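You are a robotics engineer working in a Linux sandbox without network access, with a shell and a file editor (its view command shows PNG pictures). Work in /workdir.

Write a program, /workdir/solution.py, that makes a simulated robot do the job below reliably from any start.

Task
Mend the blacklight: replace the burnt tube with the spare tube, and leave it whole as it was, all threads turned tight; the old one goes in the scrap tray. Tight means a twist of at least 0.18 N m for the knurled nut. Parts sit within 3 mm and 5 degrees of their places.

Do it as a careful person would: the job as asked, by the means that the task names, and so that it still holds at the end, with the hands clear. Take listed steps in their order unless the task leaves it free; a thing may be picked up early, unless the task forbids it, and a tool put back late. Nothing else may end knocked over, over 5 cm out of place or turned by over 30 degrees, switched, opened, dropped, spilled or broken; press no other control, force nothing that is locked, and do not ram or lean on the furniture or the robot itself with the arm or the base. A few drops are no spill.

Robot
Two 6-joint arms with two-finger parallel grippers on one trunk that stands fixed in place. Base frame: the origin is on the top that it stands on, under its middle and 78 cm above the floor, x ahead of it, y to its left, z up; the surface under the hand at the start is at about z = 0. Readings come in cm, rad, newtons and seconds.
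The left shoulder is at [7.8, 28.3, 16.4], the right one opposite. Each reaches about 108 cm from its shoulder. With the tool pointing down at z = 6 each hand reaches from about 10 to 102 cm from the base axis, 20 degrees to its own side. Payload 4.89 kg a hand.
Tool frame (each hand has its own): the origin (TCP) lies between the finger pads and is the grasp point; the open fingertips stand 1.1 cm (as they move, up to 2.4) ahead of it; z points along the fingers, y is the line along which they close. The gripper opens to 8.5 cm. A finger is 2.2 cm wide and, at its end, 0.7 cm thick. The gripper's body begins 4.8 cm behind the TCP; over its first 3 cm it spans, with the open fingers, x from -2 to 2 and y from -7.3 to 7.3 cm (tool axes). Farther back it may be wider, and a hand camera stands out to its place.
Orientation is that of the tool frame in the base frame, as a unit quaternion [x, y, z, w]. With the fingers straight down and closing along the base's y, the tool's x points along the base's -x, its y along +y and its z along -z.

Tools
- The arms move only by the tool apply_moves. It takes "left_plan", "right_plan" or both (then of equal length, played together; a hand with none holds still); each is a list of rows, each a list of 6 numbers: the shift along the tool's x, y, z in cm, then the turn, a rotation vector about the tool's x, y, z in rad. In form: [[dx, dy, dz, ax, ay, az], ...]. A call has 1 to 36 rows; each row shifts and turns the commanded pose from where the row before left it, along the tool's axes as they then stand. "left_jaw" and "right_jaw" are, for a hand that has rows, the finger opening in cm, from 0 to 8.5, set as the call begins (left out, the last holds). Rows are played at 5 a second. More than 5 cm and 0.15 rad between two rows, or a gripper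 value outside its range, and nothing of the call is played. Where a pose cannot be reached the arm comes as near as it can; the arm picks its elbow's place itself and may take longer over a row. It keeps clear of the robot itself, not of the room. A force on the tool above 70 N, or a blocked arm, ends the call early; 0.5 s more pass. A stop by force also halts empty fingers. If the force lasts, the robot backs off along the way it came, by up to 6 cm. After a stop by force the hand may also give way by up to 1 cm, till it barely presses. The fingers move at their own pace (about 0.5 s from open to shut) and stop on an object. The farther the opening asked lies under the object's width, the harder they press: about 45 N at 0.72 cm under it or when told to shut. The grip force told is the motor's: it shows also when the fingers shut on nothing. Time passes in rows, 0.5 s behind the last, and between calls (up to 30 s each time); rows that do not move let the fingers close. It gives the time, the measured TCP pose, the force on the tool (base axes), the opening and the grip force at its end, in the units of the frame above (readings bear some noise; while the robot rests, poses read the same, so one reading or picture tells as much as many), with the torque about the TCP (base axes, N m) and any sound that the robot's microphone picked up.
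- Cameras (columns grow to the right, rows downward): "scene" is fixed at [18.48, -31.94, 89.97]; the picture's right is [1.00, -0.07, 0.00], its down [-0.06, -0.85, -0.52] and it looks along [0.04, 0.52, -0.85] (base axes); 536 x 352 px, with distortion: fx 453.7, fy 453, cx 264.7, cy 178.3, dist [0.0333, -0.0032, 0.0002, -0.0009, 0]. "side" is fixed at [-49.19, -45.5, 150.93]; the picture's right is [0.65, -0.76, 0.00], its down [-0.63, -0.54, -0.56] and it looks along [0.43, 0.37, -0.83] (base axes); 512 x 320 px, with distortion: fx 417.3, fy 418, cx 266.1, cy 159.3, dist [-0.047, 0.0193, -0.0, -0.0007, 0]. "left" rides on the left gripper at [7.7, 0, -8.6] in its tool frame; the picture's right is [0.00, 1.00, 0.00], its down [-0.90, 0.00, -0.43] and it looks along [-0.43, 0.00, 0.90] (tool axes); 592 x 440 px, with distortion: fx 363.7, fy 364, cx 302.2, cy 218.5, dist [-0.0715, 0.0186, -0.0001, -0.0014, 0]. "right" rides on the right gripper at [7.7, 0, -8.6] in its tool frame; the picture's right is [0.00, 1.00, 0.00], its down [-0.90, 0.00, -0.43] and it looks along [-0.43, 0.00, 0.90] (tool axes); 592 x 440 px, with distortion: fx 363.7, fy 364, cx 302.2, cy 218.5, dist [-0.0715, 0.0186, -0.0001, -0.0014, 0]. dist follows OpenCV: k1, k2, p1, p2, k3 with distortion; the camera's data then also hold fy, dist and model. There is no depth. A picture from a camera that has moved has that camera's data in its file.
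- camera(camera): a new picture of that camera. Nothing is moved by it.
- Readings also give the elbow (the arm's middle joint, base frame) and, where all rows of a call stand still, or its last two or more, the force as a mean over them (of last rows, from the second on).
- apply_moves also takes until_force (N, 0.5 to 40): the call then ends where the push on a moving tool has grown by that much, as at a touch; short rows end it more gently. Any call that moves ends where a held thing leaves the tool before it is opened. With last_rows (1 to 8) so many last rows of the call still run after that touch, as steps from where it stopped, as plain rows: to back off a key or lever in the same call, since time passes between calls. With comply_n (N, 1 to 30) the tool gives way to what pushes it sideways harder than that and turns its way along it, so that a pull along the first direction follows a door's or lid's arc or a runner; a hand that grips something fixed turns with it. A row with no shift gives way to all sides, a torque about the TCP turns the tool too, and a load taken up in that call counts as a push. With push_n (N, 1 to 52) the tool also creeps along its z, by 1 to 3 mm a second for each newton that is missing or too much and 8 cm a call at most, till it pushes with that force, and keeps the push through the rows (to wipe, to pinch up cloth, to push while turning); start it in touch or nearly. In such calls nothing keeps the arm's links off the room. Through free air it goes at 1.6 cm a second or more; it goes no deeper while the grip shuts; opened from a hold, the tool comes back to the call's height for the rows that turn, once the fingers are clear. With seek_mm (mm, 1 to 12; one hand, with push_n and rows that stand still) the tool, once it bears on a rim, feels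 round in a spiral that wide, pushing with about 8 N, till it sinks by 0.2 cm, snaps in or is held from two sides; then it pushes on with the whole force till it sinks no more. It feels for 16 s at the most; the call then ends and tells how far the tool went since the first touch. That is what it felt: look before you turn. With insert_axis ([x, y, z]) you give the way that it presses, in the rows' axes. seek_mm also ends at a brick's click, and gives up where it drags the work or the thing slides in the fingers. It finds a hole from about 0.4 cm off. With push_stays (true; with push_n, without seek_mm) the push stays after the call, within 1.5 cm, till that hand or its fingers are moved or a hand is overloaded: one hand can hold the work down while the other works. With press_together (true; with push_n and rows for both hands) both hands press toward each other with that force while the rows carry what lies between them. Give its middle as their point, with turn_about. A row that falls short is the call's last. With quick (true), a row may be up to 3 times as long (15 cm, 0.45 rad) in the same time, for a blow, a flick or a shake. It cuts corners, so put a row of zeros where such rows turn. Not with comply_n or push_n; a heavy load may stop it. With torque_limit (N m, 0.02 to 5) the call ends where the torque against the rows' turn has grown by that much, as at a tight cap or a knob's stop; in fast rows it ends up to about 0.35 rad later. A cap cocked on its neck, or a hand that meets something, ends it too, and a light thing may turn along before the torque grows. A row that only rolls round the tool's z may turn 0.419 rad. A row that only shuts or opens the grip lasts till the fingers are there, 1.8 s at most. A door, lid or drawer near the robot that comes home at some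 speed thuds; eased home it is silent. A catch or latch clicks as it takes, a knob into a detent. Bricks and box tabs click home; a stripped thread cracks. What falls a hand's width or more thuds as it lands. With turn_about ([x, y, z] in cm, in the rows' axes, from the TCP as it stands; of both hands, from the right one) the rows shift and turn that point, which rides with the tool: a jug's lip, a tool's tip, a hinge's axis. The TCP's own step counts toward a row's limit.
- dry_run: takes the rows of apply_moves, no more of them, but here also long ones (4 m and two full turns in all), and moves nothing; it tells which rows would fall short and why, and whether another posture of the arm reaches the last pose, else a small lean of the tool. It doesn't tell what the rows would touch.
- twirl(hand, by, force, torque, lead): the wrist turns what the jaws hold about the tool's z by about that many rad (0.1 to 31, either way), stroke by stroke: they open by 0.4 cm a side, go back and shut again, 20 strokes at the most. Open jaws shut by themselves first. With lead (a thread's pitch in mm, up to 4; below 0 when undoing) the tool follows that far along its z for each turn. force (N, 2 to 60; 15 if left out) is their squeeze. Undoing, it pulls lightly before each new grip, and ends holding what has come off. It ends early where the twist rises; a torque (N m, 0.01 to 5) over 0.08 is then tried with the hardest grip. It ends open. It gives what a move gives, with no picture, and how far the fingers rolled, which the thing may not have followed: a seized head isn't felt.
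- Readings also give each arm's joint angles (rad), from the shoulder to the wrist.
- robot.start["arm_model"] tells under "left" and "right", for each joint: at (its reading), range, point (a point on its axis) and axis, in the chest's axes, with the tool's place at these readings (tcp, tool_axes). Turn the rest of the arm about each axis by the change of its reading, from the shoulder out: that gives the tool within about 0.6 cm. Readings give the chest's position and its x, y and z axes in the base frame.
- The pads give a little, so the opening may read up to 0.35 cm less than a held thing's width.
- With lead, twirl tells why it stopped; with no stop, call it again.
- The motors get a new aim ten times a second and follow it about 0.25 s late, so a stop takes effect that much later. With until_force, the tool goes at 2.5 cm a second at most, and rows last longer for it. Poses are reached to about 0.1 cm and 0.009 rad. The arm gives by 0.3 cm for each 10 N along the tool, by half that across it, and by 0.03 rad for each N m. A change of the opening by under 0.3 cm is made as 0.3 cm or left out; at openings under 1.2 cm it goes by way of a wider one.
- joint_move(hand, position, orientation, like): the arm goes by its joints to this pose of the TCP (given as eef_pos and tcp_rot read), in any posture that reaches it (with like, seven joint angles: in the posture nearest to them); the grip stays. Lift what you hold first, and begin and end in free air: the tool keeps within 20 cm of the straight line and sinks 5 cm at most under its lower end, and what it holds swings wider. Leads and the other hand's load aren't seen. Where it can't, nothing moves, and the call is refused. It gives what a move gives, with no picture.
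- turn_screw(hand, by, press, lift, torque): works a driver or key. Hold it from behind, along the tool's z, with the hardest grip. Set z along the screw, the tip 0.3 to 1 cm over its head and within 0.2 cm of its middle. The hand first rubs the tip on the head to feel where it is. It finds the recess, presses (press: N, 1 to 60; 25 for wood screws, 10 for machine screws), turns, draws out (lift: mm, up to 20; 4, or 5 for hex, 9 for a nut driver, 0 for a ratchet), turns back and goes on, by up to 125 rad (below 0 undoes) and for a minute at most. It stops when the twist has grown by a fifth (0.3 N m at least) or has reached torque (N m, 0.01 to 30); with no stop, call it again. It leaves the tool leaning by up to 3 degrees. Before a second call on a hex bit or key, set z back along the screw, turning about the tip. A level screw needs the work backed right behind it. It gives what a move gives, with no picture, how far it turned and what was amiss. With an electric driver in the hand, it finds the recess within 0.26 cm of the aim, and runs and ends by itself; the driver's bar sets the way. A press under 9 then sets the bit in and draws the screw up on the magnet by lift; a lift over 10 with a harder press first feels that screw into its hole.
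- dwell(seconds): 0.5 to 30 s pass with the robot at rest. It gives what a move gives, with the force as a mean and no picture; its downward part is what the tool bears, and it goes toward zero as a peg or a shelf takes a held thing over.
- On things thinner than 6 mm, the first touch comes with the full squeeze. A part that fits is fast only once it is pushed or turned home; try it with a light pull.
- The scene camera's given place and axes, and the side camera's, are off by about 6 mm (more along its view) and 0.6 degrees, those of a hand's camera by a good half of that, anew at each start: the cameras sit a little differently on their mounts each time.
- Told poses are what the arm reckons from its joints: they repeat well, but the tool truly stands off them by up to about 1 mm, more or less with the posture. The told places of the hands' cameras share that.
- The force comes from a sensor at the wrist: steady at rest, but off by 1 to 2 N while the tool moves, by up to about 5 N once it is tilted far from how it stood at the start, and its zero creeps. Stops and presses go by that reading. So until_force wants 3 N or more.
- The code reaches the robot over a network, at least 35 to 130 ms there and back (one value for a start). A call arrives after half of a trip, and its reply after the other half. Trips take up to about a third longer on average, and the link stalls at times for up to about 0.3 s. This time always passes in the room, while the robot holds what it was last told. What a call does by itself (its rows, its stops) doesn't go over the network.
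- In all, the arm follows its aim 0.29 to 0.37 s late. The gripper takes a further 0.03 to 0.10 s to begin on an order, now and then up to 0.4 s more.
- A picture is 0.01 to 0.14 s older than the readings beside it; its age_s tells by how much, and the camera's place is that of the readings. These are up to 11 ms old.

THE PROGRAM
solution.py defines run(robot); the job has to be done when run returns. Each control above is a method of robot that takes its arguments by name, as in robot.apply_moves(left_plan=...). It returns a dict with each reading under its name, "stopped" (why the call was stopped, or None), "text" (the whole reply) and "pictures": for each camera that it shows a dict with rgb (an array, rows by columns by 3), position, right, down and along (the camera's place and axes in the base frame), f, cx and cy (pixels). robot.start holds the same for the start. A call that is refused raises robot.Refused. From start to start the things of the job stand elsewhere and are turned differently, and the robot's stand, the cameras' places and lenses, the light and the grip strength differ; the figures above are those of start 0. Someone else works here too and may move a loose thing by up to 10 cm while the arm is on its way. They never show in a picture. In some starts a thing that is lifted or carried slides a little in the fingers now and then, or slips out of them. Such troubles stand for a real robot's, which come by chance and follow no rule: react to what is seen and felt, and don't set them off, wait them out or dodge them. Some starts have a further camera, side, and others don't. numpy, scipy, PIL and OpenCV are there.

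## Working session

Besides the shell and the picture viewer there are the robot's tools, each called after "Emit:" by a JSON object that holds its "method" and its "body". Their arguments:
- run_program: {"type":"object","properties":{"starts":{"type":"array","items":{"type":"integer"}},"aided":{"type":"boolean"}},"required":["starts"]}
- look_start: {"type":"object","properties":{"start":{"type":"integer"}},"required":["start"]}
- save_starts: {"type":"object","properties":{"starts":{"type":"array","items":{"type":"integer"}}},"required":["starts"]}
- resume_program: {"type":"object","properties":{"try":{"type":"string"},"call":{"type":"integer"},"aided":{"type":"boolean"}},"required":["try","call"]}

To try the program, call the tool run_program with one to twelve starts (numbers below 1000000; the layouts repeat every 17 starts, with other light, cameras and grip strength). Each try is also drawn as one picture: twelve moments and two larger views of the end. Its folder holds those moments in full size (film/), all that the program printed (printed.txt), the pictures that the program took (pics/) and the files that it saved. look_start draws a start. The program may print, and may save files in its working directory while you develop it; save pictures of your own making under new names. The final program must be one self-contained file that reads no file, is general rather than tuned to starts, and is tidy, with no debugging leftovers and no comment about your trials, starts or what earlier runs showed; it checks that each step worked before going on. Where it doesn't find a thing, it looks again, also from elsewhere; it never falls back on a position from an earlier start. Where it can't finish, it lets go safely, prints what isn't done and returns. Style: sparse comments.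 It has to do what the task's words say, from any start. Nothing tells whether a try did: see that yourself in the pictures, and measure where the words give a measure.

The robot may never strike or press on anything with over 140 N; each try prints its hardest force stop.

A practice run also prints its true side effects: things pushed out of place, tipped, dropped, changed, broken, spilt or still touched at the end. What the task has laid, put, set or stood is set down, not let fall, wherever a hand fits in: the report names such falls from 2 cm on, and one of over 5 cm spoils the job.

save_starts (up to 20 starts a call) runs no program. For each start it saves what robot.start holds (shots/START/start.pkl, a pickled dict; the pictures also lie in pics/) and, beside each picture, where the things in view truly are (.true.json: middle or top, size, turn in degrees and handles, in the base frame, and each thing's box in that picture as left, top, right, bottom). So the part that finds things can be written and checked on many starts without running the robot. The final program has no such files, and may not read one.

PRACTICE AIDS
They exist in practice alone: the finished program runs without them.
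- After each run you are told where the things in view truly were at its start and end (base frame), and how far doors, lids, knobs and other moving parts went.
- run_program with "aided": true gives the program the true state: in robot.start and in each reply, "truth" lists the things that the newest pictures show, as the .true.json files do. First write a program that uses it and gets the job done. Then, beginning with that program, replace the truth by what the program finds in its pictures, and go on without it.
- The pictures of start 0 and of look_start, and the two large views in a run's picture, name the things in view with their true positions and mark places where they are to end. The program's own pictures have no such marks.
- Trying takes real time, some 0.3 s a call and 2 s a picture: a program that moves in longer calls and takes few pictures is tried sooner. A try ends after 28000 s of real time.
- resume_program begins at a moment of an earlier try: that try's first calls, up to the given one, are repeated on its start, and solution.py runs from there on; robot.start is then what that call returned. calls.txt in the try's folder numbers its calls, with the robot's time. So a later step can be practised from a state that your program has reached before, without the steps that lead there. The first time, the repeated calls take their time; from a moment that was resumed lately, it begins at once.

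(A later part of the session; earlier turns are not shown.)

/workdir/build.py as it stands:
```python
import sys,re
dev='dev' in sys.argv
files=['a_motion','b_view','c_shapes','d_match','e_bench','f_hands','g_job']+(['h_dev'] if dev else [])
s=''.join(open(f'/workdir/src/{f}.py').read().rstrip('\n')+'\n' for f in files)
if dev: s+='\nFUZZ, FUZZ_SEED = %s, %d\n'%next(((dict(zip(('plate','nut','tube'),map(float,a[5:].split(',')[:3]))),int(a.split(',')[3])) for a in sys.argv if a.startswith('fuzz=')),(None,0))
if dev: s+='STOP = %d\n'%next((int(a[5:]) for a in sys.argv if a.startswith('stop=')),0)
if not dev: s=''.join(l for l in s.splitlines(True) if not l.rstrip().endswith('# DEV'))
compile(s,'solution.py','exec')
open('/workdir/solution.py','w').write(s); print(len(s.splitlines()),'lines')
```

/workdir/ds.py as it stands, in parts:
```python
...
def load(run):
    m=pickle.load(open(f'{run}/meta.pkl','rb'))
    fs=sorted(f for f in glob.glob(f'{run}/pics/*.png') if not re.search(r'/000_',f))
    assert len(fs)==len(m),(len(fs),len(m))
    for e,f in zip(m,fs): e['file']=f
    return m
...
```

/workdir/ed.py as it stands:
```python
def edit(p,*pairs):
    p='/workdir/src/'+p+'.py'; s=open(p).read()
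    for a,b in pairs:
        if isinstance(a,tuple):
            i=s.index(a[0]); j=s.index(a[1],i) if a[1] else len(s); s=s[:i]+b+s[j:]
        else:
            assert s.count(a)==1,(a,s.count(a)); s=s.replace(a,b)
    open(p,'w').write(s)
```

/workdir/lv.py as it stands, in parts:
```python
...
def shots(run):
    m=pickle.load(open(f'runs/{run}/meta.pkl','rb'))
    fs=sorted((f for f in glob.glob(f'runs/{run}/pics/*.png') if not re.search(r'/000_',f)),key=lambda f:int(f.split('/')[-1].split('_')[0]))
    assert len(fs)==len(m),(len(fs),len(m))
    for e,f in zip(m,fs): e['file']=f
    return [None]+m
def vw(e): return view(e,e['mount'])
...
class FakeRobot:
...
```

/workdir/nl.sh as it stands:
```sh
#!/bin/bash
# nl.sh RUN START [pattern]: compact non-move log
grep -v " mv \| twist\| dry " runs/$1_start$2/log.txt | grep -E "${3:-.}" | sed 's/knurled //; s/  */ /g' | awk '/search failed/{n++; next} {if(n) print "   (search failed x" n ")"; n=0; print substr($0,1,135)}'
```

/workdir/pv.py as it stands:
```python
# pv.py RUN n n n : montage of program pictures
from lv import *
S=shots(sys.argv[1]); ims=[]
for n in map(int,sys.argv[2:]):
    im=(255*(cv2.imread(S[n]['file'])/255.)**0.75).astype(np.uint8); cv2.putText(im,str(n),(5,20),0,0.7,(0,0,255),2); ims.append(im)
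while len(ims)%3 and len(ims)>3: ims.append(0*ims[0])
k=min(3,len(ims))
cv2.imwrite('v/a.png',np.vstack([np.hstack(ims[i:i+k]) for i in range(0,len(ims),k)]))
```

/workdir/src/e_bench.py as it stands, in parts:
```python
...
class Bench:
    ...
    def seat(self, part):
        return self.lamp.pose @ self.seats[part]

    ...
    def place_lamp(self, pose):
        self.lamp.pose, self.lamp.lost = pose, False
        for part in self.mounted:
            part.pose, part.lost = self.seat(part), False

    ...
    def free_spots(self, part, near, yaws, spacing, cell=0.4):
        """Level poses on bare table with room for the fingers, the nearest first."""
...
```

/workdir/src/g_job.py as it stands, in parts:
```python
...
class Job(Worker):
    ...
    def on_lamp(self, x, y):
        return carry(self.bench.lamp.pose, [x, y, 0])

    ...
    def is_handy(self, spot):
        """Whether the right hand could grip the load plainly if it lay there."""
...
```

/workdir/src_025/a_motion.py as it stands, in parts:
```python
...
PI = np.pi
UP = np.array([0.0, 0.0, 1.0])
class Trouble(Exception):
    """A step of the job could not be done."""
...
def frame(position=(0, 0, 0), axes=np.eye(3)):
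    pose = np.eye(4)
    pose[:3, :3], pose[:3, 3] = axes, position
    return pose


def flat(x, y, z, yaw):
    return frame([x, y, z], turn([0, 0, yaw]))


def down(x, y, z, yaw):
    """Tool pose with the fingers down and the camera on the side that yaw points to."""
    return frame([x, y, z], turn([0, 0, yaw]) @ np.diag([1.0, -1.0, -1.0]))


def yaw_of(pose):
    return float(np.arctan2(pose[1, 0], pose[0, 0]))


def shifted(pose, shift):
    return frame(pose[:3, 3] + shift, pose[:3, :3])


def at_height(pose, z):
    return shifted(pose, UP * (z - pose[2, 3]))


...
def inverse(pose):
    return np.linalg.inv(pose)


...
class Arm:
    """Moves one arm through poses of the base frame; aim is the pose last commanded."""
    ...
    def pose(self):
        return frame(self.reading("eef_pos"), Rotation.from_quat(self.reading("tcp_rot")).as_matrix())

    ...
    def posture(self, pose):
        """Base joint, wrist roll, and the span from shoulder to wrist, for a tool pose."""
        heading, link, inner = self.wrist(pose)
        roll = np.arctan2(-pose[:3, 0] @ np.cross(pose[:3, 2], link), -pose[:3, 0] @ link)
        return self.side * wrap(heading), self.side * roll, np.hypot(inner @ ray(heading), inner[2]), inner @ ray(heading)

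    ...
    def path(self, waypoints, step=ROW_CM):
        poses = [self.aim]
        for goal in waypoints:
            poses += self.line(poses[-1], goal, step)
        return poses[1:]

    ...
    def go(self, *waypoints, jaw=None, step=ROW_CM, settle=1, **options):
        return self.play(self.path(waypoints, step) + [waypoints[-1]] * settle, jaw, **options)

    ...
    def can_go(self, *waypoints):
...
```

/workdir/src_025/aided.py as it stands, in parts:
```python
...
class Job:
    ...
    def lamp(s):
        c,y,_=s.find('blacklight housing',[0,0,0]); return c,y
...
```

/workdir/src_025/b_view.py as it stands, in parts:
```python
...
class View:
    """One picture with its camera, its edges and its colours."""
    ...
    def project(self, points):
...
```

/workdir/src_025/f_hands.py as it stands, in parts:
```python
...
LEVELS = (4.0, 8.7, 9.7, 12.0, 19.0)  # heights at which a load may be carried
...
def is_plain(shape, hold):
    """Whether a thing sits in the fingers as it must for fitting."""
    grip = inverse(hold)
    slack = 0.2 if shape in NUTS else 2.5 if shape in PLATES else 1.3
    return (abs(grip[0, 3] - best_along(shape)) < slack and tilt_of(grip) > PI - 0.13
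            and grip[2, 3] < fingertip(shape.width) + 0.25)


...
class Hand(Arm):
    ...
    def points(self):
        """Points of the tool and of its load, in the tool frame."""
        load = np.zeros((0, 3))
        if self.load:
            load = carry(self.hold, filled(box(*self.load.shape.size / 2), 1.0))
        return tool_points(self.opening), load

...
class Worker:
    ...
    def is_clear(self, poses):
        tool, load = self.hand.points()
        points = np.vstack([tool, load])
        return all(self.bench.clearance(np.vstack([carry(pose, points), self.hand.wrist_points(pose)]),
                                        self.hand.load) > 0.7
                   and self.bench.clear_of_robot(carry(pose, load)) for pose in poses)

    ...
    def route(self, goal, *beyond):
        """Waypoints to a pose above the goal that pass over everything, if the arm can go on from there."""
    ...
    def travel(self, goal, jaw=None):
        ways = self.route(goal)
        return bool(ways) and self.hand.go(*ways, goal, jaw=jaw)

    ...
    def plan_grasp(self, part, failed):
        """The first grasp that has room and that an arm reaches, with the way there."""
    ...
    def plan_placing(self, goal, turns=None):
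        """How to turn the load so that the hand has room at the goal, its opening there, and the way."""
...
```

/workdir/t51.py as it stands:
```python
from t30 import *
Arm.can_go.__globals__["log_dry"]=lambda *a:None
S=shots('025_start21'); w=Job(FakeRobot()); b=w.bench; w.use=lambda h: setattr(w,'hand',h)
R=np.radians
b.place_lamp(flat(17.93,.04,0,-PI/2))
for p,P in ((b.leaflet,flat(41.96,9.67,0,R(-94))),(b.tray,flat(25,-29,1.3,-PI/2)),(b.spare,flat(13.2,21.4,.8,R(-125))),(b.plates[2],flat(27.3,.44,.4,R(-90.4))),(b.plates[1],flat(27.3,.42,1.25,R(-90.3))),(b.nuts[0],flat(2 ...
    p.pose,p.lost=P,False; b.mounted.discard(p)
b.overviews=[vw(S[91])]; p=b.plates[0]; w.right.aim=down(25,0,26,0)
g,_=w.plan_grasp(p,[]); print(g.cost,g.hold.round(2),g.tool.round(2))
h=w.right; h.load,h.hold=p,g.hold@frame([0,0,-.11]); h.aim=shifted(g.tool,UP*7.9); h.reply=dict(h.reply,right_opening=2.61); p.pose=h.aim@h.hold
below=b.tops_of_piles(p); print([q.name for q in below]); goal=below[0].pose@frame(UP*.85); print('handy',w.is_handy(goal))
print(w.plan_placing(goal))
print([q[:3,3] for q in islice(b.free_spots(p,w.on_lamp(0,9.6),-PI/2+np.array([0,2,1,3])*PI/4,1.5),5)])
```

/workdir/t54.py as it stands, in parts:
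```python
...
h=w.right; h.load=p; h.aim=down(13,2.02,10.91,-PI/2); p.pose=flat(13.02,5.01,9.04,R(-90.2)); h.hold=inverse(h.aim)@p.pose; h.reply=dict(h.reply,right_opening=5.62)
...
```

View /workdir/v/a.png

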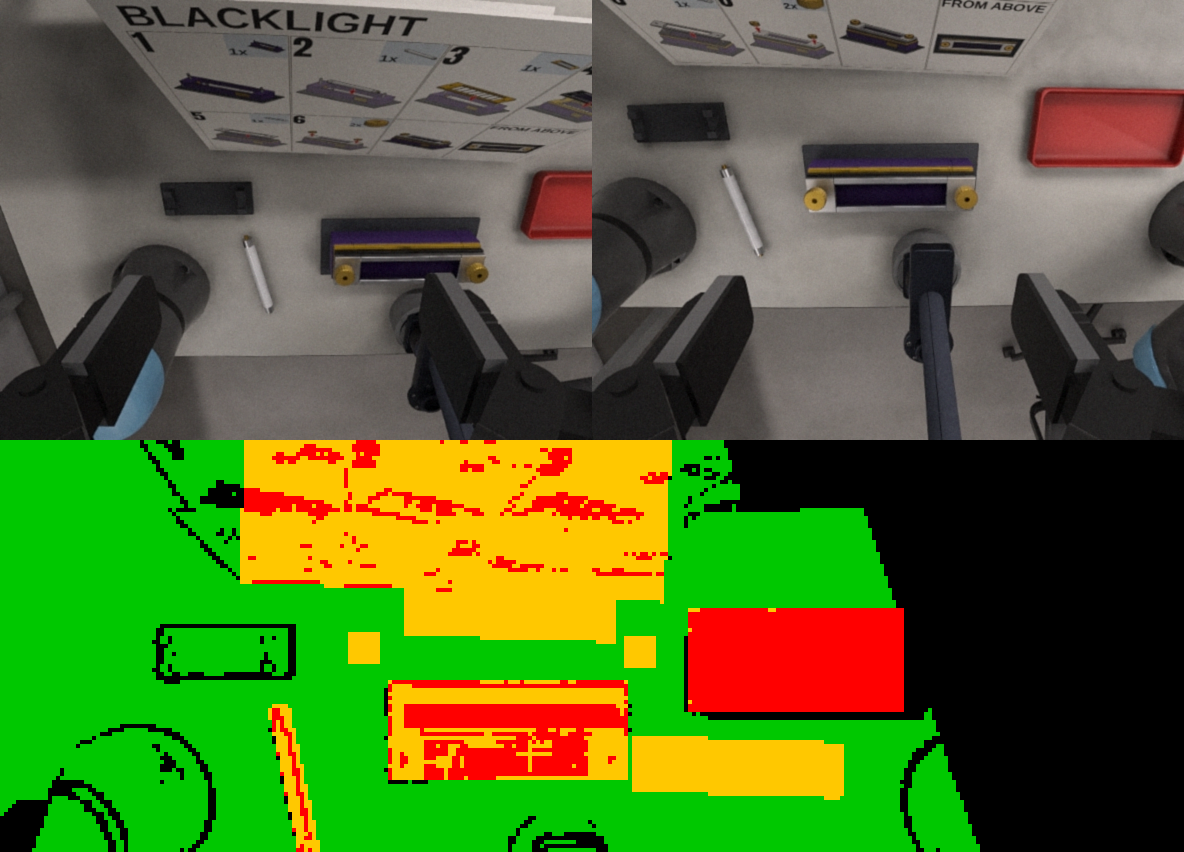

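```bash
cd /workdir && cat > /tmp/e.py <<'E'
from ed import edit
edit('g_job',
('''        for y in (20, -28):
            if self.travel(down(33, y, 40, 0)):
''','''        for x, y, yaw in ((33, 20, 0), (32, -38, -PI / 2)):
            if self.travel(down(x, y, 40, yaw)):
'''))
E
PYTHONPATH=. python3 /tmp/e.py && python3 build.py dev fuzz=3,0,0,2002 stop=6 && cat > t55.py <<'E'
from t54 import *
h.load=None; h.aim=down(33,20,40,0); h.reply=dict(h.reply,right_opening=8.5)
g=down(32,-38,40,-PI/2); print(h.posture(g),w.route(g) is not None, len(h.path([g])))
h.aim=g; print(w.route(down(22,5,40,0)) is not None)
E
python3 t55.py
```

```text
2094 lines
[8, 9, 10, 15, 20, 46, 83] [array([22.,  5.]), array([33., 20.]), array([22.,  5.]), array([22.,  5.]), array([22.,  5.]), array([22.,  5.]), array([22.,  5.])]
(np.float64(-0.38231845053753544), np.float64(-1.9531147773324324), np.float64(49.44723570999286), np.float64(12.65658403202036)) True 13
True
```

Emit:
{"method": "run_program", "body": {"starts": [22,23,32,18], "aided": true}}

```text
start 22: the program crashed; ended at 637 s after 388 calls; force stops 0; side effects: sw guard is still touched; picture: runs/028_start22/film.png
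truly, at the start (base frame, cm): tube guard middle [13.0, 5.0, 5.0], turned -90.0 degrees; filter pane middle [13.0, 5.0, 5.8], turned -90.0 degrees; lamp bezel middle [13.0, 5.0, 6.7], turned -90.0 degrees; spare tube middle [8.1, 26.4, 0.8], turned 12.0 degrees; knurled nut middle [13.0, 14.0, 7.9], turned -90.0 degrees; knurled nut middle [13.0, -4.0, 7.9], turned -90.0 degrees; scrap top [20.0, -24.0, 0.4], turned -90.0 degrees
truly, at the end (base frame, cm): tube guard middle [37.0, -28.9, 4.4], turned -90.0 degrees; filter pane middle [29.4, -21.6, 0.5], turned -90.0 degrees; lamp bezel middle [23.5, 5.2, 0.4], turned -89.0 degrees; spare tube middle [8.1, 26.4, 0.8], turned 12.0 degrees; knurled nut middle [21.0, 19.2, 0.8], turned -43.0 degrees; knurled nut middle [21.1, -8.4, 0.8], turned -43.0 degrees; burnt tube middle [13.0, 5.0, 3.2], turned -90.0 degrees; scrap top [20.0, -24.0, 0.4], turned -90.0 degrees; scrap tray middle [20.0, -24.0, 1.3], turned -90.0 degrees; leaflet middle [36.8, 10.3, 13.3], turned -93.0 degrees; blacklight housing middle [13.0, 5.0, 3.9], turned -90.0 degrees
Traceback (most recent call last):
  File "solution.py", line 1960, in run
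    job.run()
    ~~~~~~~^^
  File "solution.py", line 1638, in run
    if step(*parts):
       ~~~~^^^^^^^^
  File "solution.py", line 2046, in drop
    hand.go(*plan[3], goal @ plan[0] @ inverse(hand.hold))
             ~~~~^^^
TypeError: 'NoneType' object is not subscriptable

start 23: the program ran to its end; ended at 757 s after 476 calls; force stops 0; side effects: none; picture: runs/028_start23/film.png
truly, at the start (base frame, cm): tube guard middle [13.0, 15.0, 5.0], turned -90.0 degrees; filter pane middle [13.0, 15.0, 5.8], turned -90.0 degrees; lamp bezel middle [13.0, 15.0, 6.7], turned -90.0 degrees; spare tube middle [25.7, 51.0, 0.8], turned -88.0 degrees; knurled nut middle [13.0, 24.0, 7.9], turned -90.0 degrees; knurled nut middle [13.0, 6.0, 7.9], turned -90.0 degrees; scrap top [20.0, -14.0, 0.4], turned -90.0 degrees; tube cradle middle [21.0, 43.0, 1.1], turned -90.0 degrees
truly, at the end (base frame, cm): tube guard middle [24.1, 15.2, 2.1], turned -90.0 degrees; filter pane middle [24.1, 15.1, 1.3], turned -90.0 degrees; lamp bezel middle [23.7, 15.0, 0.4], turned -90.0 degrees; spare tube middle [25.7, 51.0, 0.8], turned -88.0 degrees; knurled nut middle [20.3, 30.0, 0.8], turned -43.0 degrees; knurled nut middle [11.5, -0.4, 0.8], turned -43.0 degrees; burnt tube middle [12.9, 15.0, 3.2], turned -90.0 degrees; scrap top [20.0, -14.0, 0.4], turned -90.0 degrees; leaflet middle [38.9, 10.2, 13.3], turned -84.0 degrees; blacklight housing middle [12.9, 15.0, 3.9], turned -90.0 degrees; scrap tray middle [20.0, -14.0, 1.3], turned -90.0 degrees; tube cradle middle [21.0, 43.0, 1.1], turned -90.0 degrees
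The blacklight is mended and the burnt tube lies in the scrap tray.

start 32: the program ran to its end; ended at 756 s after 502 calls; force stops 0; side effects: none; picture: runs/028_start32/film.png
truly, at the start (base frame, cm): tube guard middle [18.0, -10.0, 5.0], turned -90.0 degrees; filter pane middle [18.0, -10.0, 5.8], turned -90.0 degrees; lamp bezel middle [18.0, -10.0, 6.7], turned -90.0 degrees; spare tube middle [10.7, 8.5, 0.8], turned 120.0 degrees; knurled nut middle [18.0, -1.0, 7.9], turned -90.0 degrees; knurled nut middle [18.0, -19.0, 7.9], turned -90.0 degrees; scrap top [25.0, -39.0, 0.4], turned -90.0 degrees; leaflet middle [42.2, -13.7, 13.3], turned -91.0 degrees; scrap tray middle [25.0, -39.0, 1.3], turned -90.0 degrees
truly, at the end (base frame, cm): tube guard middle [29.2, -9.9, 2.1], turned -89.0 degrees; filter pane middle [29.0, -9.9, 1.3], turned -89.0 degrees; lamp bezel middle [28.8, -9.8, 0.4], turned -90.0 degrees; spare tube middle [10.7, 8.5, 0.8], turned 120.0 degrees; knurled nut middle [25.9, 4.2, 0.8], turned -43.0 degrees; knurled nut middle [26.3, -24.5, 0.8], turned -8.0 degrees; burnt tube middle [17.9, -10.1, 3.2], turned -90.0 degrees; scrap top [25.0, -39.0, 0.4], turned -90.0 degrees; blacklight housing middle [17.9, -10.1, 3.9], turned -90.0 degrees; leaflet middle [42.2, -13.7, 13.3], turned -91.0 degrees; tube cradle middle [14.4, 18.4, 1.1], turned -67.0 degrees; scrap tray middle [25.0, -39.0, 1.3], turned -90.0 degrees
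The blacklight is mended and the burnt tube lies in the scrap tray.

start 18: the program ran to its end; ended at 719 s after 441 calls; force stops 0; side effects: none; picture: runs/028_start18/film.png
truly, at the start (base frame, cm): tube guard middle [13.0, 5.0, 5.0], turned -90.0 degrees; filter pane middle [13.0, 5.0, 5.8], turned -90.0 degrees; lamp bezel middle [13.0, 5.0, 6.7], turned -90.0 degrees; spare tube middle [24.8, 26.2, 1.2], turned -41.0 degrees; knurled nut middle [13.0, 14.0, 7.9], turned -90.0 degrees; knurled nut middle [13.0, -4.0, 7.9], turned -90.0 degrees; scrap top [20.0, -24.0, 0.4], turned -90.0 degrees; leaflet middle [39.1, -4.9, 13.3], turned -96.0 degrees
truly, at the end (base frame, cm): 
The blacklight is mended and the burnt tube lies in the scrap tray.
```

```bash
cd /workdir; ./nl.sh 028 22 | tail -32 | cut -c1-150; tail -8 runs/028_start22/log.txt | cut -c1-250; python3 pv.py 028_start22 9 10
```

```text
 539.4 hold filter pane #71 ok e0.75 c0.98 s0.57 at [ 29.38 -21.62 19.4 ] y-90.0 t1.8 ERR [-0.02 0.08 0.1 ] -0.0 tt176 rel [-2.93 0.01 
 547.4 track filter pane #72 ok e0.84 c0.95 s1.00 at [ 29.42 -21.64 0.45] y-90.0 t0.0 ERR [ 0.02 0.06 -0.05] 0.0 tt180
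 547.4 STEP drop test
 547.4 grasp filter pane right 0.200 5.500 [-3. -0. 1.92]
 549.2 track filter pane #73 ok e0.89 c0.95 s1.00 at [ 29.41 -21.65 0.45] y-90.0 t0.0 ERR [ 0.01 0.05 -0.05] 0.0 tt180
 555.6 hold filter pane #74 ok e0.82 c0.97 s0.57 at [ 29.41 -21.65 4.34] y-89.8 t0.2 ERR [ 0.01 0.05 -0.06] 0.2 tt180 rel [-3.02 0.02 2
 559.5 FUZZ DROP filter pane 5.322
 562.2 SLIP
 564.8 search filter pane #75 ok e0.79 c0.97 s1.00 at [18.75 4.39 1.29] y-91.8 t1.5 ERR [-0.05 -0.01 -0.01] 0.2 tt178
 564.8 refresh nut/U #75 ok e0.73 c0.97 s1.00 at [21.02 -8.37 0.8 ] y-90.0 t0.0 ERR [-0.08 0.03 0. ] -0.0 tt0
 564.8 refresh nut/U #75 ok e0.83 c0.97 s1.00 at [20.94 19.22 0.8 ] y-90.0 t0.0 ERR [-0.06 0.02 0. ] -0.0 tt0
 564.8 refresh lamp bezel #75 ok e0.85 c0.99 s0.90 at [23.5 5.16 0.4 ] y-89.5 t0.0 ERR [-0. -0.04 -0. ] -0.5 tt0
 564.8 grasp filter pane right 4.004 3.700 [-0.13 8.7 2.8 ]
 576.0 track filter pane #76 BAD e0.80 c0.71 s0.79 at [18.81 4.42 1.32] y-91.5 t0.8 ERR [0.01 0.02 0.02] 0.5 tt178
 582.9 hold filter pane #77 ok e0.78 c0.91 s0.42 at [18.9 4.49 9.15] y-91.3 t3.7 ERR [ 0.1 -0.01 0.05] 0.7 tt178 rel [-0.08 8.63 2.98]
 582.9 LAY HANDY filter pane
 589.0 hold filter pane #78 ok e0.80 c0.97 s0.43 at [ 29.36 -21.49 12.29] y90.1 t0.9 ERR [-0.04 0.01 -0.11] 0.1 tt177 rel [-0.13 8.75 3
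 596.6 track filter pane #79 ok e0.83 c0.98 s0.97 at [ 29.36 -21.6 0.45] y90.1 t0.0 ERR [-0.04 0. -0.05] 0.1 tt180
 596.6 STEP take the tube guard off
 603.7 leaflet leaflet #80 ok e0.69 c0.65 s1.00 at [36.72 10.46 0. ] y-92.9 t0.0 ERR [ -0.08 0.16 -13.3 ] 0.1 tt0
 603.7 track lamp bezel #80 ok e0.86 c0.99 s1.00 at [23.5 5.15 0.4 ] y-89.6 t0.0 ERR [ 0. -0.05 0. ] -0.6 tt0
 603.7 track filter pane #80 BAD e0.72 c0.54 s0.94 at [ 29.4 -21.51 0.45] y90.1 t0.0 ERR [-0. 0.09 -0.05] 0.1 tt180
 603.7 grasp tube guard right 0.000 6.600 [-3. -0. 1.85]
 607.4 lamp blacklight #81 ok e0.97 c0.79 s1.00 at [12.96 5. 0. ] y-90.0 t0.0 ERR [-0.04 -0. 0. ] 0.0 tt0
 615.0 hold tube guard #82 ok e0.68 c0.98 s0.58 at [12.94 5.01 8.97] y-89.9 t0.4 ERR [ 0.04 0.01 -0.13] 0.1 tt0 rel [-2.97 0.04 1.99]
 615.0 LAY HANDY tube guard
 620.4 hold tube guard #83 ok e0.73 c0.98 s0.58 at [ 37.03 -28.79 19.49] y-89.8 t0.2 ERR [-0.07 0.01 -0.01] 0.2 tt0 rel [-2.95 0.04 1.9
 628.3 track tube guard #84 ok e0.84 c0.99 s1.00 at [ 36.98 -28.84 0.4 ] y-89.8 t0.0 ERR [-0.02 0.06 0. ] 0.2 tt0
 628.3 STEP drop test
 628.3 grasp tube guard right 0.000 6.600 [-3. -0. 1.85]
 630.2 track tube guard #85 ok e0.84 c0.99 s1.00 at [ 36.98 -28.85 0.4 ] y-89.8 t0.0 ERR [-0.02 0.05 0. ] 0.2 tt0
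 637.0 hold tube guard #86 ok e0.78 c0.98 s0.58 at [ 36.96 -28.82 4.34] y-89.8 t0.1 ERR [-0.04 0.08 -0.06] 0.2 tt0 rel [-3.02 0.03 1.89
 628.3 grasp tube guard right 0.000 6.600 [-3.   -0.    1.85]
 630.2    mv r [ 37.04 -31.85  14.  ] y-90 e[ 0.03 -0.   -0.  ] F[-0.25  0.21  0.09] T[ 0.03 -0.03  0.01] o6.59 g0.0  
 630.2 track tube guard #85 ok e0.84 c0.99 s1.00 at [ 36.98 -28.85   0.4 ] y-89.8 t0.0 ERR [-0.02  0.05  0.  ] 0.2 tt0
 632.0    mv r [ 37.02 -31.82   5.25] y-90 e[0.02 0.02 0.  ] F[-0.3  0.4  0.2] T[-0.07 -0.04  0.02] o6.59 g0.1  
 634.3    mv r [ 37.04 -31.83   2.21] y-90 e[ 0.04  0.01 -0.03] F[-0.6 -0.3  0.7] T[ 0.03 -0.06  0.01] o6.59 g0.0  
 635.7    mv r [ 37.02 -31.83   2.21] y-90 e[ 0.02  0.01 -0.02] F[-0.58  0.05  0.86] T[-0.04 -0.09  0.02] o5.62 g17.8  
 637.0    mv r [ 36.98 -31.82   6.22] y-90 e[-0.02  0.02 -0.01] F[-0.9 -0.2 -0.7] T[ 0.   -0.13  0.  ] o5.62 g17.9  
 637.0 hold tube guard #86 ok e0.78 c0.98 s0.58 at [ 36.96 -28.82   4.34] y-89.8 t0.1 ERR [-0.04  0.08 -0.06] 0.2 tt0 rel [-3.02  0.03  1.89]
```

View /workdir/v/a.png

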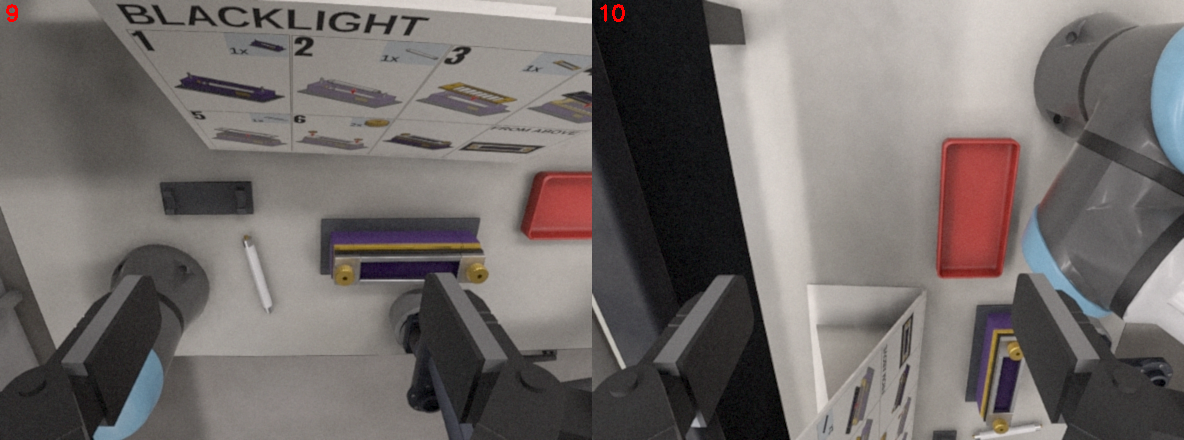

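```bash
cd /workdir && cat > t56.py <<'E'
from lv import *
ims=[]
for run in ('028_start22','028_start23','028_start32','028_start18'):
    S=shots(run); n=[i for i in range(2,14) if S[i]['tool'][1,3]<-30][0]; v=vw(S[n]); im=cv2.imread(S[n]['file'])
    for (x,z),c in (((51,0),(0,255,0)),((51,10),(0,255,255)),((51,28),(0,0,255))):
        pts=np.array([[x,y,z] for y in np.linspace(-50,10,30)]); cv2.polylines(im,[v.project(pts).round().astype(np.int32)],False,c,1)
    ims.append(im[:,:300])
top=np.hstack(ims); ims=[]
for k in (3,16,7):
    st=pickle.load(open(f'shots/{k}/start.pkl','rb')); pic=st['pictures']['scene']; v=View(pic,np.eye(4)); im=np.ascontiguousarray(pic['rgb'][...,::-1]).copy()
    for (x,z),c in (((51,0),(0,255,0)),((51,10),(0,255,255)),((51,28),(0,0,255))):
        pts=np.array([[x,y,z] for y in np.linspace(-50,50,30)]); cv2.polylines(im,[v.project(pts).round().astype(np.int32)],False,c,1)
    ims.append(cv2.resize(im,(400,263)))
cv2.imwrite('v/a.png',np.vstack([top,np.hstack(ims)]))
E
python3 t56.py
```

```text
(no output)
```

View /workdir/v/a.png

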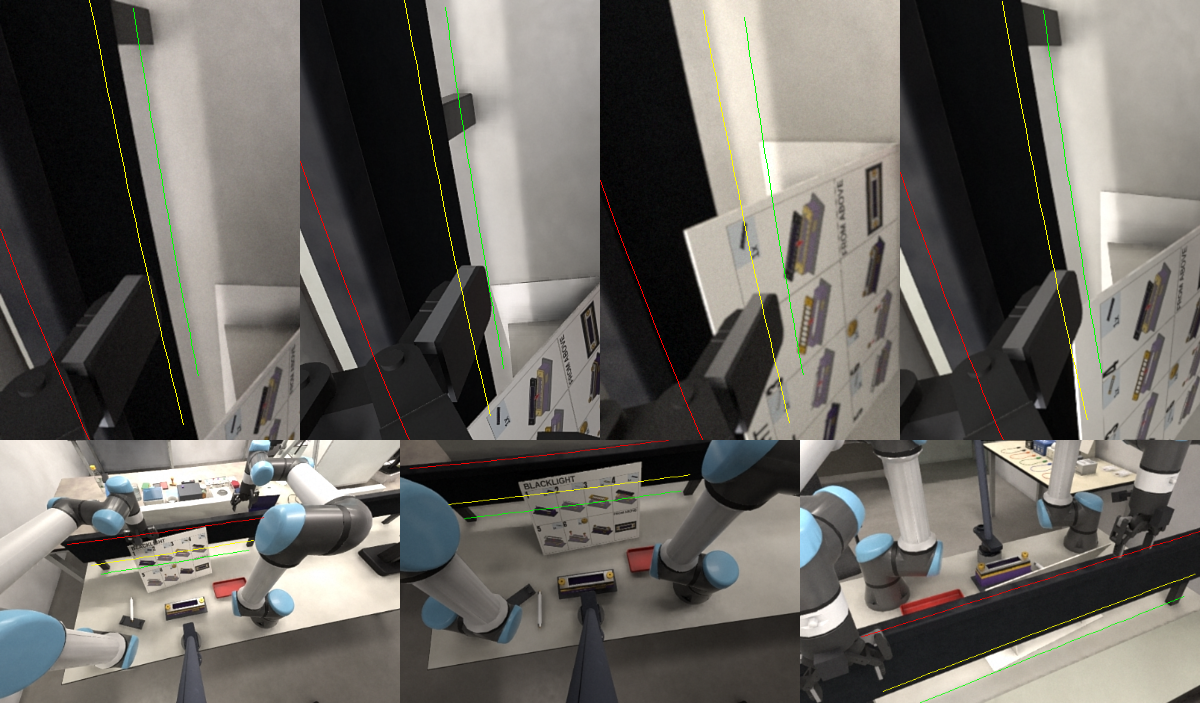

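```bash
cd /workdir && cat > /tmp/e.py <<'E'
from ed import edit
edit('e_bench',
('''        """The least distance of these points from the table and from all known things but this part."""
        least = points[:, 2].min()
''','''        """The least distance of these points from the table, its partition and all known things but this part."""
        least = min(points[:, 2].min(), np.maximum(PARTITION_X - points[:, 0], points[:, 2] - PARTITION_TOP).min())
'''),
('''# ---------------------------------------------------------------- what stands on the table

class Part:''','''# ---------------------------------------------------------------- what stands on the table

PARTITION_X, PARTITION_TOP = 47.5, 28.0


class Part:'''),
('np.arange(1, 42, cell)','np.arange(1, PARTITION_X - 7, cell)'))
edit('f_hands',
('''        for level, detour in product(LEVELS if hand.load else (11.5,), (False, True)):
''','''        for level, turn_at in product(LEVELS if hand.load else (11.5,), (None, 0.5, 0, 1)):
'''),
('''            if detour:
                middle = (start[:3, 3] + end[:3, 3]) / 2
                middle[0] = max(middle[0], 22)
''','''            if turn_at is not None:
                middle = start[:3, 3] + turn_at * (end[:3, 3] - start[:3, 3])
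                middle[0] = max(LANE_X, min(start[0, 3], end[0, 3]))
'''),
('self.is_clear([start, *poses])','self.is_clear([end, start, *poses])'),
('''LEVELS = (4.0, 8.7, 9.7, 12.0, 19.0)  # heights at which a load may be carried
''','''LEVELS = (4.0, 8.7, 9.7, 12.0, 19.0)  # heights at which a load may be carried
LANE_X = 22.0  # detours pass here, between the robot and the leaflet
'''))
edit('h_dev',
('''        hand.go(*plan[3], goal @ plan[0] @ inverse(hand.hold))
''','''        if not plan:
            raise Trouble("DEV: no route for the drop test")
        hand.go(*plan[3], goal @ plan[0] @ inverse(hand.hold))
'''))
E
PYTHONPATH=. python3 /tmp/e.py && python3 build.py dev fuzz=3,0,0,2002 stop=6 && cat > t57.py <<'E'
from t54 import *
import time
b.plates[1].pose=flat(29.4,-21.6,.45,-PI/2)
for spot in ((37,-28.8),(35,-45),(30,-50),(33,44)):
    h.aim=down(spot[0],spot[1]-3,6.2,-PI/2); p.pose=h.aim@h.hold; t0=time.time()
    plan=w.plan_placing(b.lamp.pose@frame(UP*8.8)); print(spot,w.is_handy(at_height(p.pose,.4)),plan and [q[:3,3].round(1) for q in plan[3]],round(time.time()-t0,1))
    h.aim=down(13,2,10.9,-PI/2); t0=time.time()
    plan=w.plan_placing(flat(*spot,.4,-PI/2)); print('   there',plan and [q[:3,3].round(1) for q in plan[3]],round(time.time()-t0,1))
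E
python3 t57.py; python3 t37.py | cut -c1-120; python3 t41.py | head -5; python3 t51.py | tail -4 | cut -c1-200
```

```text
2100 lines
[8, 9, 10, 15, 20, 46, 83] [array([22.,  5.]), array([33., 20.]), array([22.,  5.]), array([22.,  5.]), array([22.,  5.]), array([22.,  5.]), array([22.,  5.])]
(37, -28.8) True None 0.5
   there [array([13.,  2., 11.]), array([ 22. , -25.8,  11. ]), array([ 22. , -25.8,  11. ]), array([ 37. , -25.8,  11. ])] 0.4
(35, -45) True [array([ 35., -48.,  11.]), array([13.,  2., 11.])] 0.2
   there [array([13.,  2., 11.]), array([ 35., -48.,  11.])] 0.1
(30, -50) False [array([ 30., -53.,  11.]), array([13.,  2., 11.])] 0.2
   there None 0.0
(33, 44) False None 0.4
   there None 0.0
0 0.0/5.4 0.0/6.0 0.0/6.6 0.4/1.9 | spare left 0.6 0.0/6.6 0.0/6.0 0.0/5.4
1 0.0/5.4 0.0/6.0 0.0/6.6 0.4/1.9 | spare right 0.1 0.0/6.6 0.0/6.0 0.0/5.4
2 0.0/5.4 0.0/6.0 0.0/6.6 0.4/1.9 | spare right 0.1 0.0/6.6 0.0/6.0 0.0/5.4
3 0.0/5.4 0.0/6.0 0.0/6.6 0.4/1.9 | spare right 0.2 0.0/6.6 0.0/6.0 0.0/5.4
4 0.0/5.4 0.0/6.0 0.0/6.6 0.4/1.9 | spare right 0.1 0.0/6.6 0.2/5.5 0.5/4.9
5 0.0/5.4 0.0/6.0 0.0/6.6 0.4/1.9 | spare right 0.1 0.0/6.6 0.0/6.0 0.2/4.9
6 0.0/5.4 0.0/6.0 0.0/6.6 0.4/1.9 | spare right 0.5 0.0/6.6 0.0/6.0 0.0/5.4
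7 0.0/5.4 0.0/6.0 0.0/6.6 0.4/1.9 | spare right 0.1 0.0/6.6 0.0/6.0 0.0/5.4
8 0.0/5.4 0.0/6.0 0.0/6.6 0.4/1.9 | spare right 0.0 0.0/6.6 0.0/6.0 0.0/5.4
9 0.0/5.4 0.0/6.0 0.0/6.6 0.4/1.9 | spare right 0.2 0.0/6.6 0.0/6.0 0.0/5.4
10 0.0/5.4 0.0/6.0 0.0/6.6 0.4/1.9 | spare right 0.0 0.0/6.6 0.0/6.0 0.0/5.4
11 0.0/5.4 0.0/6.0 0.0/6.6 0.4/1.9 | spare right 0.1 0.0/6.6 0.0/6.0 0.0/5.4
12 0.0/5.4 0.0/6.0 0.0/6.6 0.4/1.9 | spare right 0.1 0.0/6.6 0.0/6.0 0.0/5.4
13 0.0/5.4 0.0/6.0 0.0/6.6 0.4/1.9 | spare right 0.1 0.0/6.6 0.0/6.0 0.0/5.4
14 0.0/5.4 0.0/6.0 0.0/6.6 0.4/1.9 | spare right 0.2 0.0/6.6 0.0/6.0 0.0/5.4
15 0.0/5.4 0.0/6.0 0.0/6.6 0.4/1.9 | spare right 0.1 0.0/6.6 0.0/6.0 0.0/5.4
16 0.0/5.4 0.0/6.0 0.0/6.6 0.4/1.9 | spare right 0.2 0.0/6.6 0.0/6.0 0.0/5.4
0 [18. 20.] P3.4r P3.5r P4.2r H P3.8r P4.4r P4.2r H NONE P3.7r P4.2r H
1 [13.  5.] P3.4r P3.5r P4.2r H P3.8r P4.4r P4.2r H NONE P3.7r P4.2r H
2 [18.  5.] P3.4r P3.5r P4.2r H P3.8r P4.4r P4.2r H NONE P3.7r P4.2r H
3 [18.  0.] P3.4r P3.5r P4.2r H P3.8r P4.4r P4.2r H NONE P3.7r P4.2r H
4 [18.  0.] P3.4r P3.5r P4.2r H P3.8r P4.4r P4.2r H NONE P3.7r P4.2r H
       [-0.005, -1.   , -0.002, -8.476],
       [ 0.296, -0.   , -0.955,  7.487],
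       [ 0.   ,  0.   ,  0.   ,  1.   ]])])
[array([  7.8, -14.4,   0.4]), array([ 35. , -23.6,   0.4]), array([  8.2, -16. ,   0.4]), array([  8.6, -17.6,   0.4]), array([  6.6, -15.6,   0.4])]
```

```bash
cd /workdir && cat > /tmp/e.py <<'E'
from ed import edit
edit('f_hands',
('(None, 0.5, 0, 1))','(None, 0.5, 0.25, 0.75, 0, 1))'),
('''            if refused < 2 and self.is_clear([end, start, *poses]):
''','''            if refused < 2 and all(map(hand.within_reach, ways)) and self.is_clear([end, start, *poses]):
'''))
E
PYTHONPATH=. python3 /tmp/e.py && python3 build.py dev fuzz=3,0,0,2002 stop=6 && python3 t57.py; cat > t58.py <<'E'
# every handy far spot must have a way back to the lamp
from t30 import *
import json,time
Arm.can_go.__globals__["log_dry"]=lambda *a:None
for k in (1,3,6,7,13,14,0):
    n={}
    for f in glob.glob(f'shots/{k}/pics/*.true.json'):
        x=json.load(open(f)); x=x if isinstance(x,list) else x.get('things',x.get('truth',x))
        for t in x: n[t['name']]=t
    P=lambda t: flat(*t['centre'],np.radians(t['yaw']))
    w=Job(FakeRobot()); b=w.bench; w.use=lambda h: setattr(w,'hand',h); h=w.right
    b.place_lamp(at_height(P(n['tube guard']),0)); b.spare.pose,b.spare.lost=P(n['spare tube']),False
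    if 'leaflet' in n: b.leaflet.pose,b.leaflet.lost=at_height(P(n['leaflet']),0),False
    b.tray.pose,b.tray.lost=b.lamp.pose@frame([29,7,1.3]),False
    for p in (*b.nuts,*b.plates): b.mounted.discard(p); p.lost=True
    b.bare=lambda pts: np.ones(pts.shape[:-1],bool)
    p=b.plates[0]; h.load=p; h.hold=inverse(down(3,0,1.85,0)); h.reply=dict(h.reply,right_opening=5.62); p.lost=False
    home=b.lamp.pose@frame(UP*9)@inverse(h.hold); res=[]; t0=time.time()
    h.aim=home; p.pose=h.aim@h.hold
    for spot in b.free_spots(p,w.on_lamp(0,9.6),-PI/2+np.array([0,2,1,3])*PI/4,5.0):
        h.aim=home; p.pose=h.aim@h.hold
        if not w.is_handy(spot): continue
        plan=w.plan_placing(spot)
        if not plan: res.append('-'); continue
        h.load=None; p.pose=spot; h.aim=down(22,0,40,0); h.reply=dict(h.reply,right_opening=8.5); g,_=w.plan_grasp(p,[]); w.hand=h; h.load=p; h.reply=dict(h.reply,right_opening=5.62)
        if not g or not is_plain(p.shape,g.hold): res.append(f'G{spot[:2,3].round()}{np.degrees(yaw_of(spot)):.0f}'); continue
        keep=h.hold; h.hold=g.hold; h.aim=shifted(g.tool,UP*4); p.pose=h.aim@h.hold
        res.append('o' if w.plan_placing(b.seat(p)) else f'X{spot[:2,3].round()}{np.degrees(yaw_of(spot)):.0f}'); h.hold=keep
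    print(k,b.lamp.pose[:2,3],' '.join(res),round(time.time()-t0))
E
python3 t58.py
```

```text
2100 lines
[8, 9, 10, 15, 20, 46, 83] [array([22.,  5.]), array([33., 20.]), array([22.,  5.]), array([22.,  5.]), array([22.,  5.]), array([22.,  5.]), array([22.,  5.])]
(37, -28.8) True [array([ 37. , -31.8,  11. ]), array([ 22. , -23.3,  11. ]), array([ 22. , -23.3,  11. ]), array([13.,  2., 11.])] 0.1
   there [array([13.,  2., 11.]), array([ 22. , -23.3,  11. ]), array([ 22. , -23.3,  11. ]), array([ 37. , -31.8,  11. ])] 0.1
(35, -45) True [array([ 35., -48.,  11.]), array([13.,  2., 11.])] 0.2
   there [array([13.,  2., 11.]), array([ 35., -48.,  11.])] 0.1
(30, -50) False [array([ 30., -53.,  11.]), array([13.,  2., 11.])] 0.2
   there None 0.0
(33, 44) False None 0.3
   there None 0.0
1 [13.  5.] o o o o o o o o - o o o 4
3 [18.  0.] o o o o o o o o o o o o o o o o o o o o 3
6 [13. 15.] o o o o o o o o o o o o o o o o o o o o o o o o o o o o o o o o o o o o o o 5
7 [13.  0.] o o o o o o o o o o o o o o 4
13 [ 18. -10.] o o o o o o o o o o o o o o o o o o o o o o o o o 4
14 [18. 10.] o o o o o o o o o o o o o o o o o o o 3
0 [18. 20.] o o o o o o o o o o o o o o o o o o o o o o 4
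```

```bash
cd /workdir && python3 build.py dev fuzz=3,0,0,2002 && tail -2 solution.py
```

```text
2100 lines
FUZZ, FUZZ_SEED = {'plate': 3.0, 'nut': 0.0, 'tube': 0.0}, 2002
STOP = 0
```

Emit:
{"method": "run_program", "body": {"starts": [22,26,27,20], "aided": true}}

```text
start 22: the program ran to its end; ended at 1174 s after 791 calls; force stops 0; side effects: none; picture: runs/029_start22/film.png
truly, at the start (base frame, cm): tube guard middle [13.0, 5.0, 5.0], turned -90.0 degrees; filter pane middle [13.0, 5.0, 5.8], turned -90.0 degrees; lamp bezel middle [13.0, 5.0, 6.7], turned -90.0 degrees; spare tube middle [8.1, 26.4, 0.8], turned 12.0 degrees; knurled nut middle [13.0, 14.0, 7.9], turned -90.0 degrees; knurled nut middle [13.0, -4.0, 7.9], turned -90.0 degrees; scrap top [20.0, -24.0, 0.4], turned -90.0 degrees
truly, at the end (base frame, cm): tube guard middle [13.0, 5.0, 5.0], turned -90.0 degrees; filter pane middle [12.9, 5.0, 5.8], turned -90.0 degrees; lamp bezel middle [12.9, 5.0, 6.7], turned -90.0 degrees; spare tube middle [12.9, 5.0, 3.2], turned 90.0 degrees; knurled nut middle [13.0, 14.0, 7.9], turned -21.0 degrees; knurled nut middle [12.9, -4.0, 7.9], turned -32.0 degrees; burnt tube middle [20.0, -24.0, 1.2], turned -90.0 degrees; scrap top [20.0, -24.0, 0.4], turned -90.0 degrees; scrap tray middle [20.0, -24.0, 1.3], turned -90.0 degrees; blacklight housing middle [12.9, 5.0, 3.9], turned -90.0 degrees; leaflet middle [36.8, 10.3, 13.3], turned -93.0 degrees
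The blacklight is mended and the burnt tube lies in the scrap tray.

start 26: the program ran to its end; ended at 1136 s after 832 calls; force stops 0; side effects: none; picture: runs/029_start26/film.png
truly, at the start (base frame, cm): tube guard middle [13.0, 5.0, 5.0], turned -90.0 degrees; filter pane middle [13.0, 5.0, 5.8], turned -90.0 degrees; lamp bezel middle [13.0, 5.0, 6.7], turned -90.0 degrees; spare tube middle [9.3, 29.6, 0.8], turned -13.0 degrees; knurled nut middle [13.0, 14.0, 7.9], turned -90.0 degrees; knurled nut middle [13.0, -4.0, 7.9], turned -90.0 degrees; scrap top [20.0, -24.0, 0.4], turned -90.0 degrees; leaflet middle [37.4, 7.4, 13.3], turned -93.0 degrees; tube cradle middle [21.0, 33.0, 1.1], turned -90.0 degrees
truly, at the end (base frame, cm): tube guard middle [13.1, 5.0, 5.0], turned -90.0 degrees; filter pane middle [13.1, 5.0, 5.8], turned -90.0 degrees; lamp bezel middle [13.1, 5.0, 6.7], turned -90.0 degrees; spare tube middle [13.1, 4.9, 3.2], turned -90.0 degrees; knurled nut middle [13.1, 13.9, 7.9], turned -24.0 degrees; knurled nut middle [13.1, -4.1, 7.9], turned -37.0 degrees; burnt tube middle [20.0, -24.1, 1.2], turned -90.0 degrees; scrap top [20.0, -24.0, 0.4], turned -90.0 degrees; scrap tray middle [20.0, -24.0, 1.3], turned -90.0 degrees; blacklight housing middle [13.1, 4.9, 3.9], turned -90.0 degrees; leaflet middle [37.4, 7.4, 13.3], turned -93.0 degrees
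The blacklight is mended and the burnt tube lies in the scrap tray.

start 27: the program ran to its end; ended at 1100 s after 680 calls; force stops 0; side effects: none; picture: runs/029_start27/film.png
truly, at the start (base frame, cm): tube guard middle [13.0, 15.0, 5.0], turned -90.0 degrees; filter pane middle [13.0, 15.0, 5.8], turned -90.0 degrees; lamp bezel middle [13.0, 15.0, 6.7], turned -90.0 degrees; spare tube middle [3.2, 21.4, 0.8], turned 90.0 degrees; knurled nut middle [13.0, 24.0, 7.9], turned -90.0 degrees; knurled nut middle [13.0, 6.0, 7.9], turned -90.0 degrees; scrap top [20.0, -14.0, 0.4], turned -90.0 degrees; leaflet middle [36.6, 21.8, 13.3], turned -91.0 degrees; tube cradle middle [21.0, 43.0, 1.1], turned -90.0 degrees
truly, at the end (base frame, cm): tube guard middle [13.1, 15.0, 5.0], turned -90.0 degrees; filter pane middle [13.1, 14.9, 5.8], turned -90.0 degrees; lamp bezel middle [13.1, 15.0, 6.7], turned -90.0 degrees; spare tube middle [13.1, 15.0, 3.2], turned 90.0 degrees; knurled nut middle [13.2, 24.0, 7.9], turned -18.0 degrees; knurled nut middle [13.1, 6.0, 7.9], turned -31.0 degrees; burnt tube middle [20.0, -13.9, 1.2], turned -90.0 degrees; scrap top [20.0, -14.0, 0.4], turned -90.0 degrees; scrap tray middle [20.0, -14.0, 1.3], turned -90.0 degrees; blacklight housing middle [13.1, 15.0, 3.9], turned -90.0 degrees; leaflet middle [36.6, 21.8, 13.3], turned -91.0 degrees
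The blacklight is mended and the burnt tube lies in the scrap tray.

start 20: the program ran to its end; ended at 1168 s after 766 calls; force stops 0; side effects: none; picture: runs/029_start20/film.png
truly, at the start (base frame, cm): tube guard middle [18.0, 0.0, 5.0], turned -90.0 degrees; filter pane middle [18.0, 0.0, 5.8], turned -90.0 degrees; lamp bezel middle [18.0, 0.0, 6.7], turned -90.0 degrees; spare tube middle [23.6, 30.1, 1.1], turned -176.0 degrees; knurled nut middle [18.0, 9.0, 7.9], turned -90.0 degrees; knurled nut middle [18.0, -9.0, 7.9], turned -90.0 degrees; scrap top [25.0, -29.0, 0.4], turned -90.0 degrees; leaflet middle [44.3, 1.6, 13.3], turned -82.0 degrees; blacklight housing middle [18.0, 0.0, 3.9], turned -90.0 degrees
truly, at the end (base frame, cm): tube guard middle [18.0, 0.1, 5.0], turned -90.0 degrees; filter pane middle [18.0, 0.0, 5.8], turned -90.0 degrees; lamp bezel middle [18.0, 0.0, 6.7], turned -90.0 degrees; spare tube middle [18.0, 0.0, 3.2], turned -90.0 degrees; knurled nut middle [18.0, 9.0, 7.9], turned 92.0 degrees; knurled nut middle [18.0, -9.0, 7.9], turned -20.0 degrees; burnt tube middle [25.0, -29.0, 1.2], turned -90.0 degrees; scrap top [25.0, -29.0, 0.4], turned -90.0 degrees; scrap tray middle [25.0, -29.0, 1.3], turned -90.0 degrees; blacklight housing middle [18.0, 0.0, 3.9], turned -90.0 degrees; leaflet middle [44.3, 1.6, 13.3], turned -82.0 degrees
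The blacklight is mended and the burnt tube lies in the scrap tray.
```

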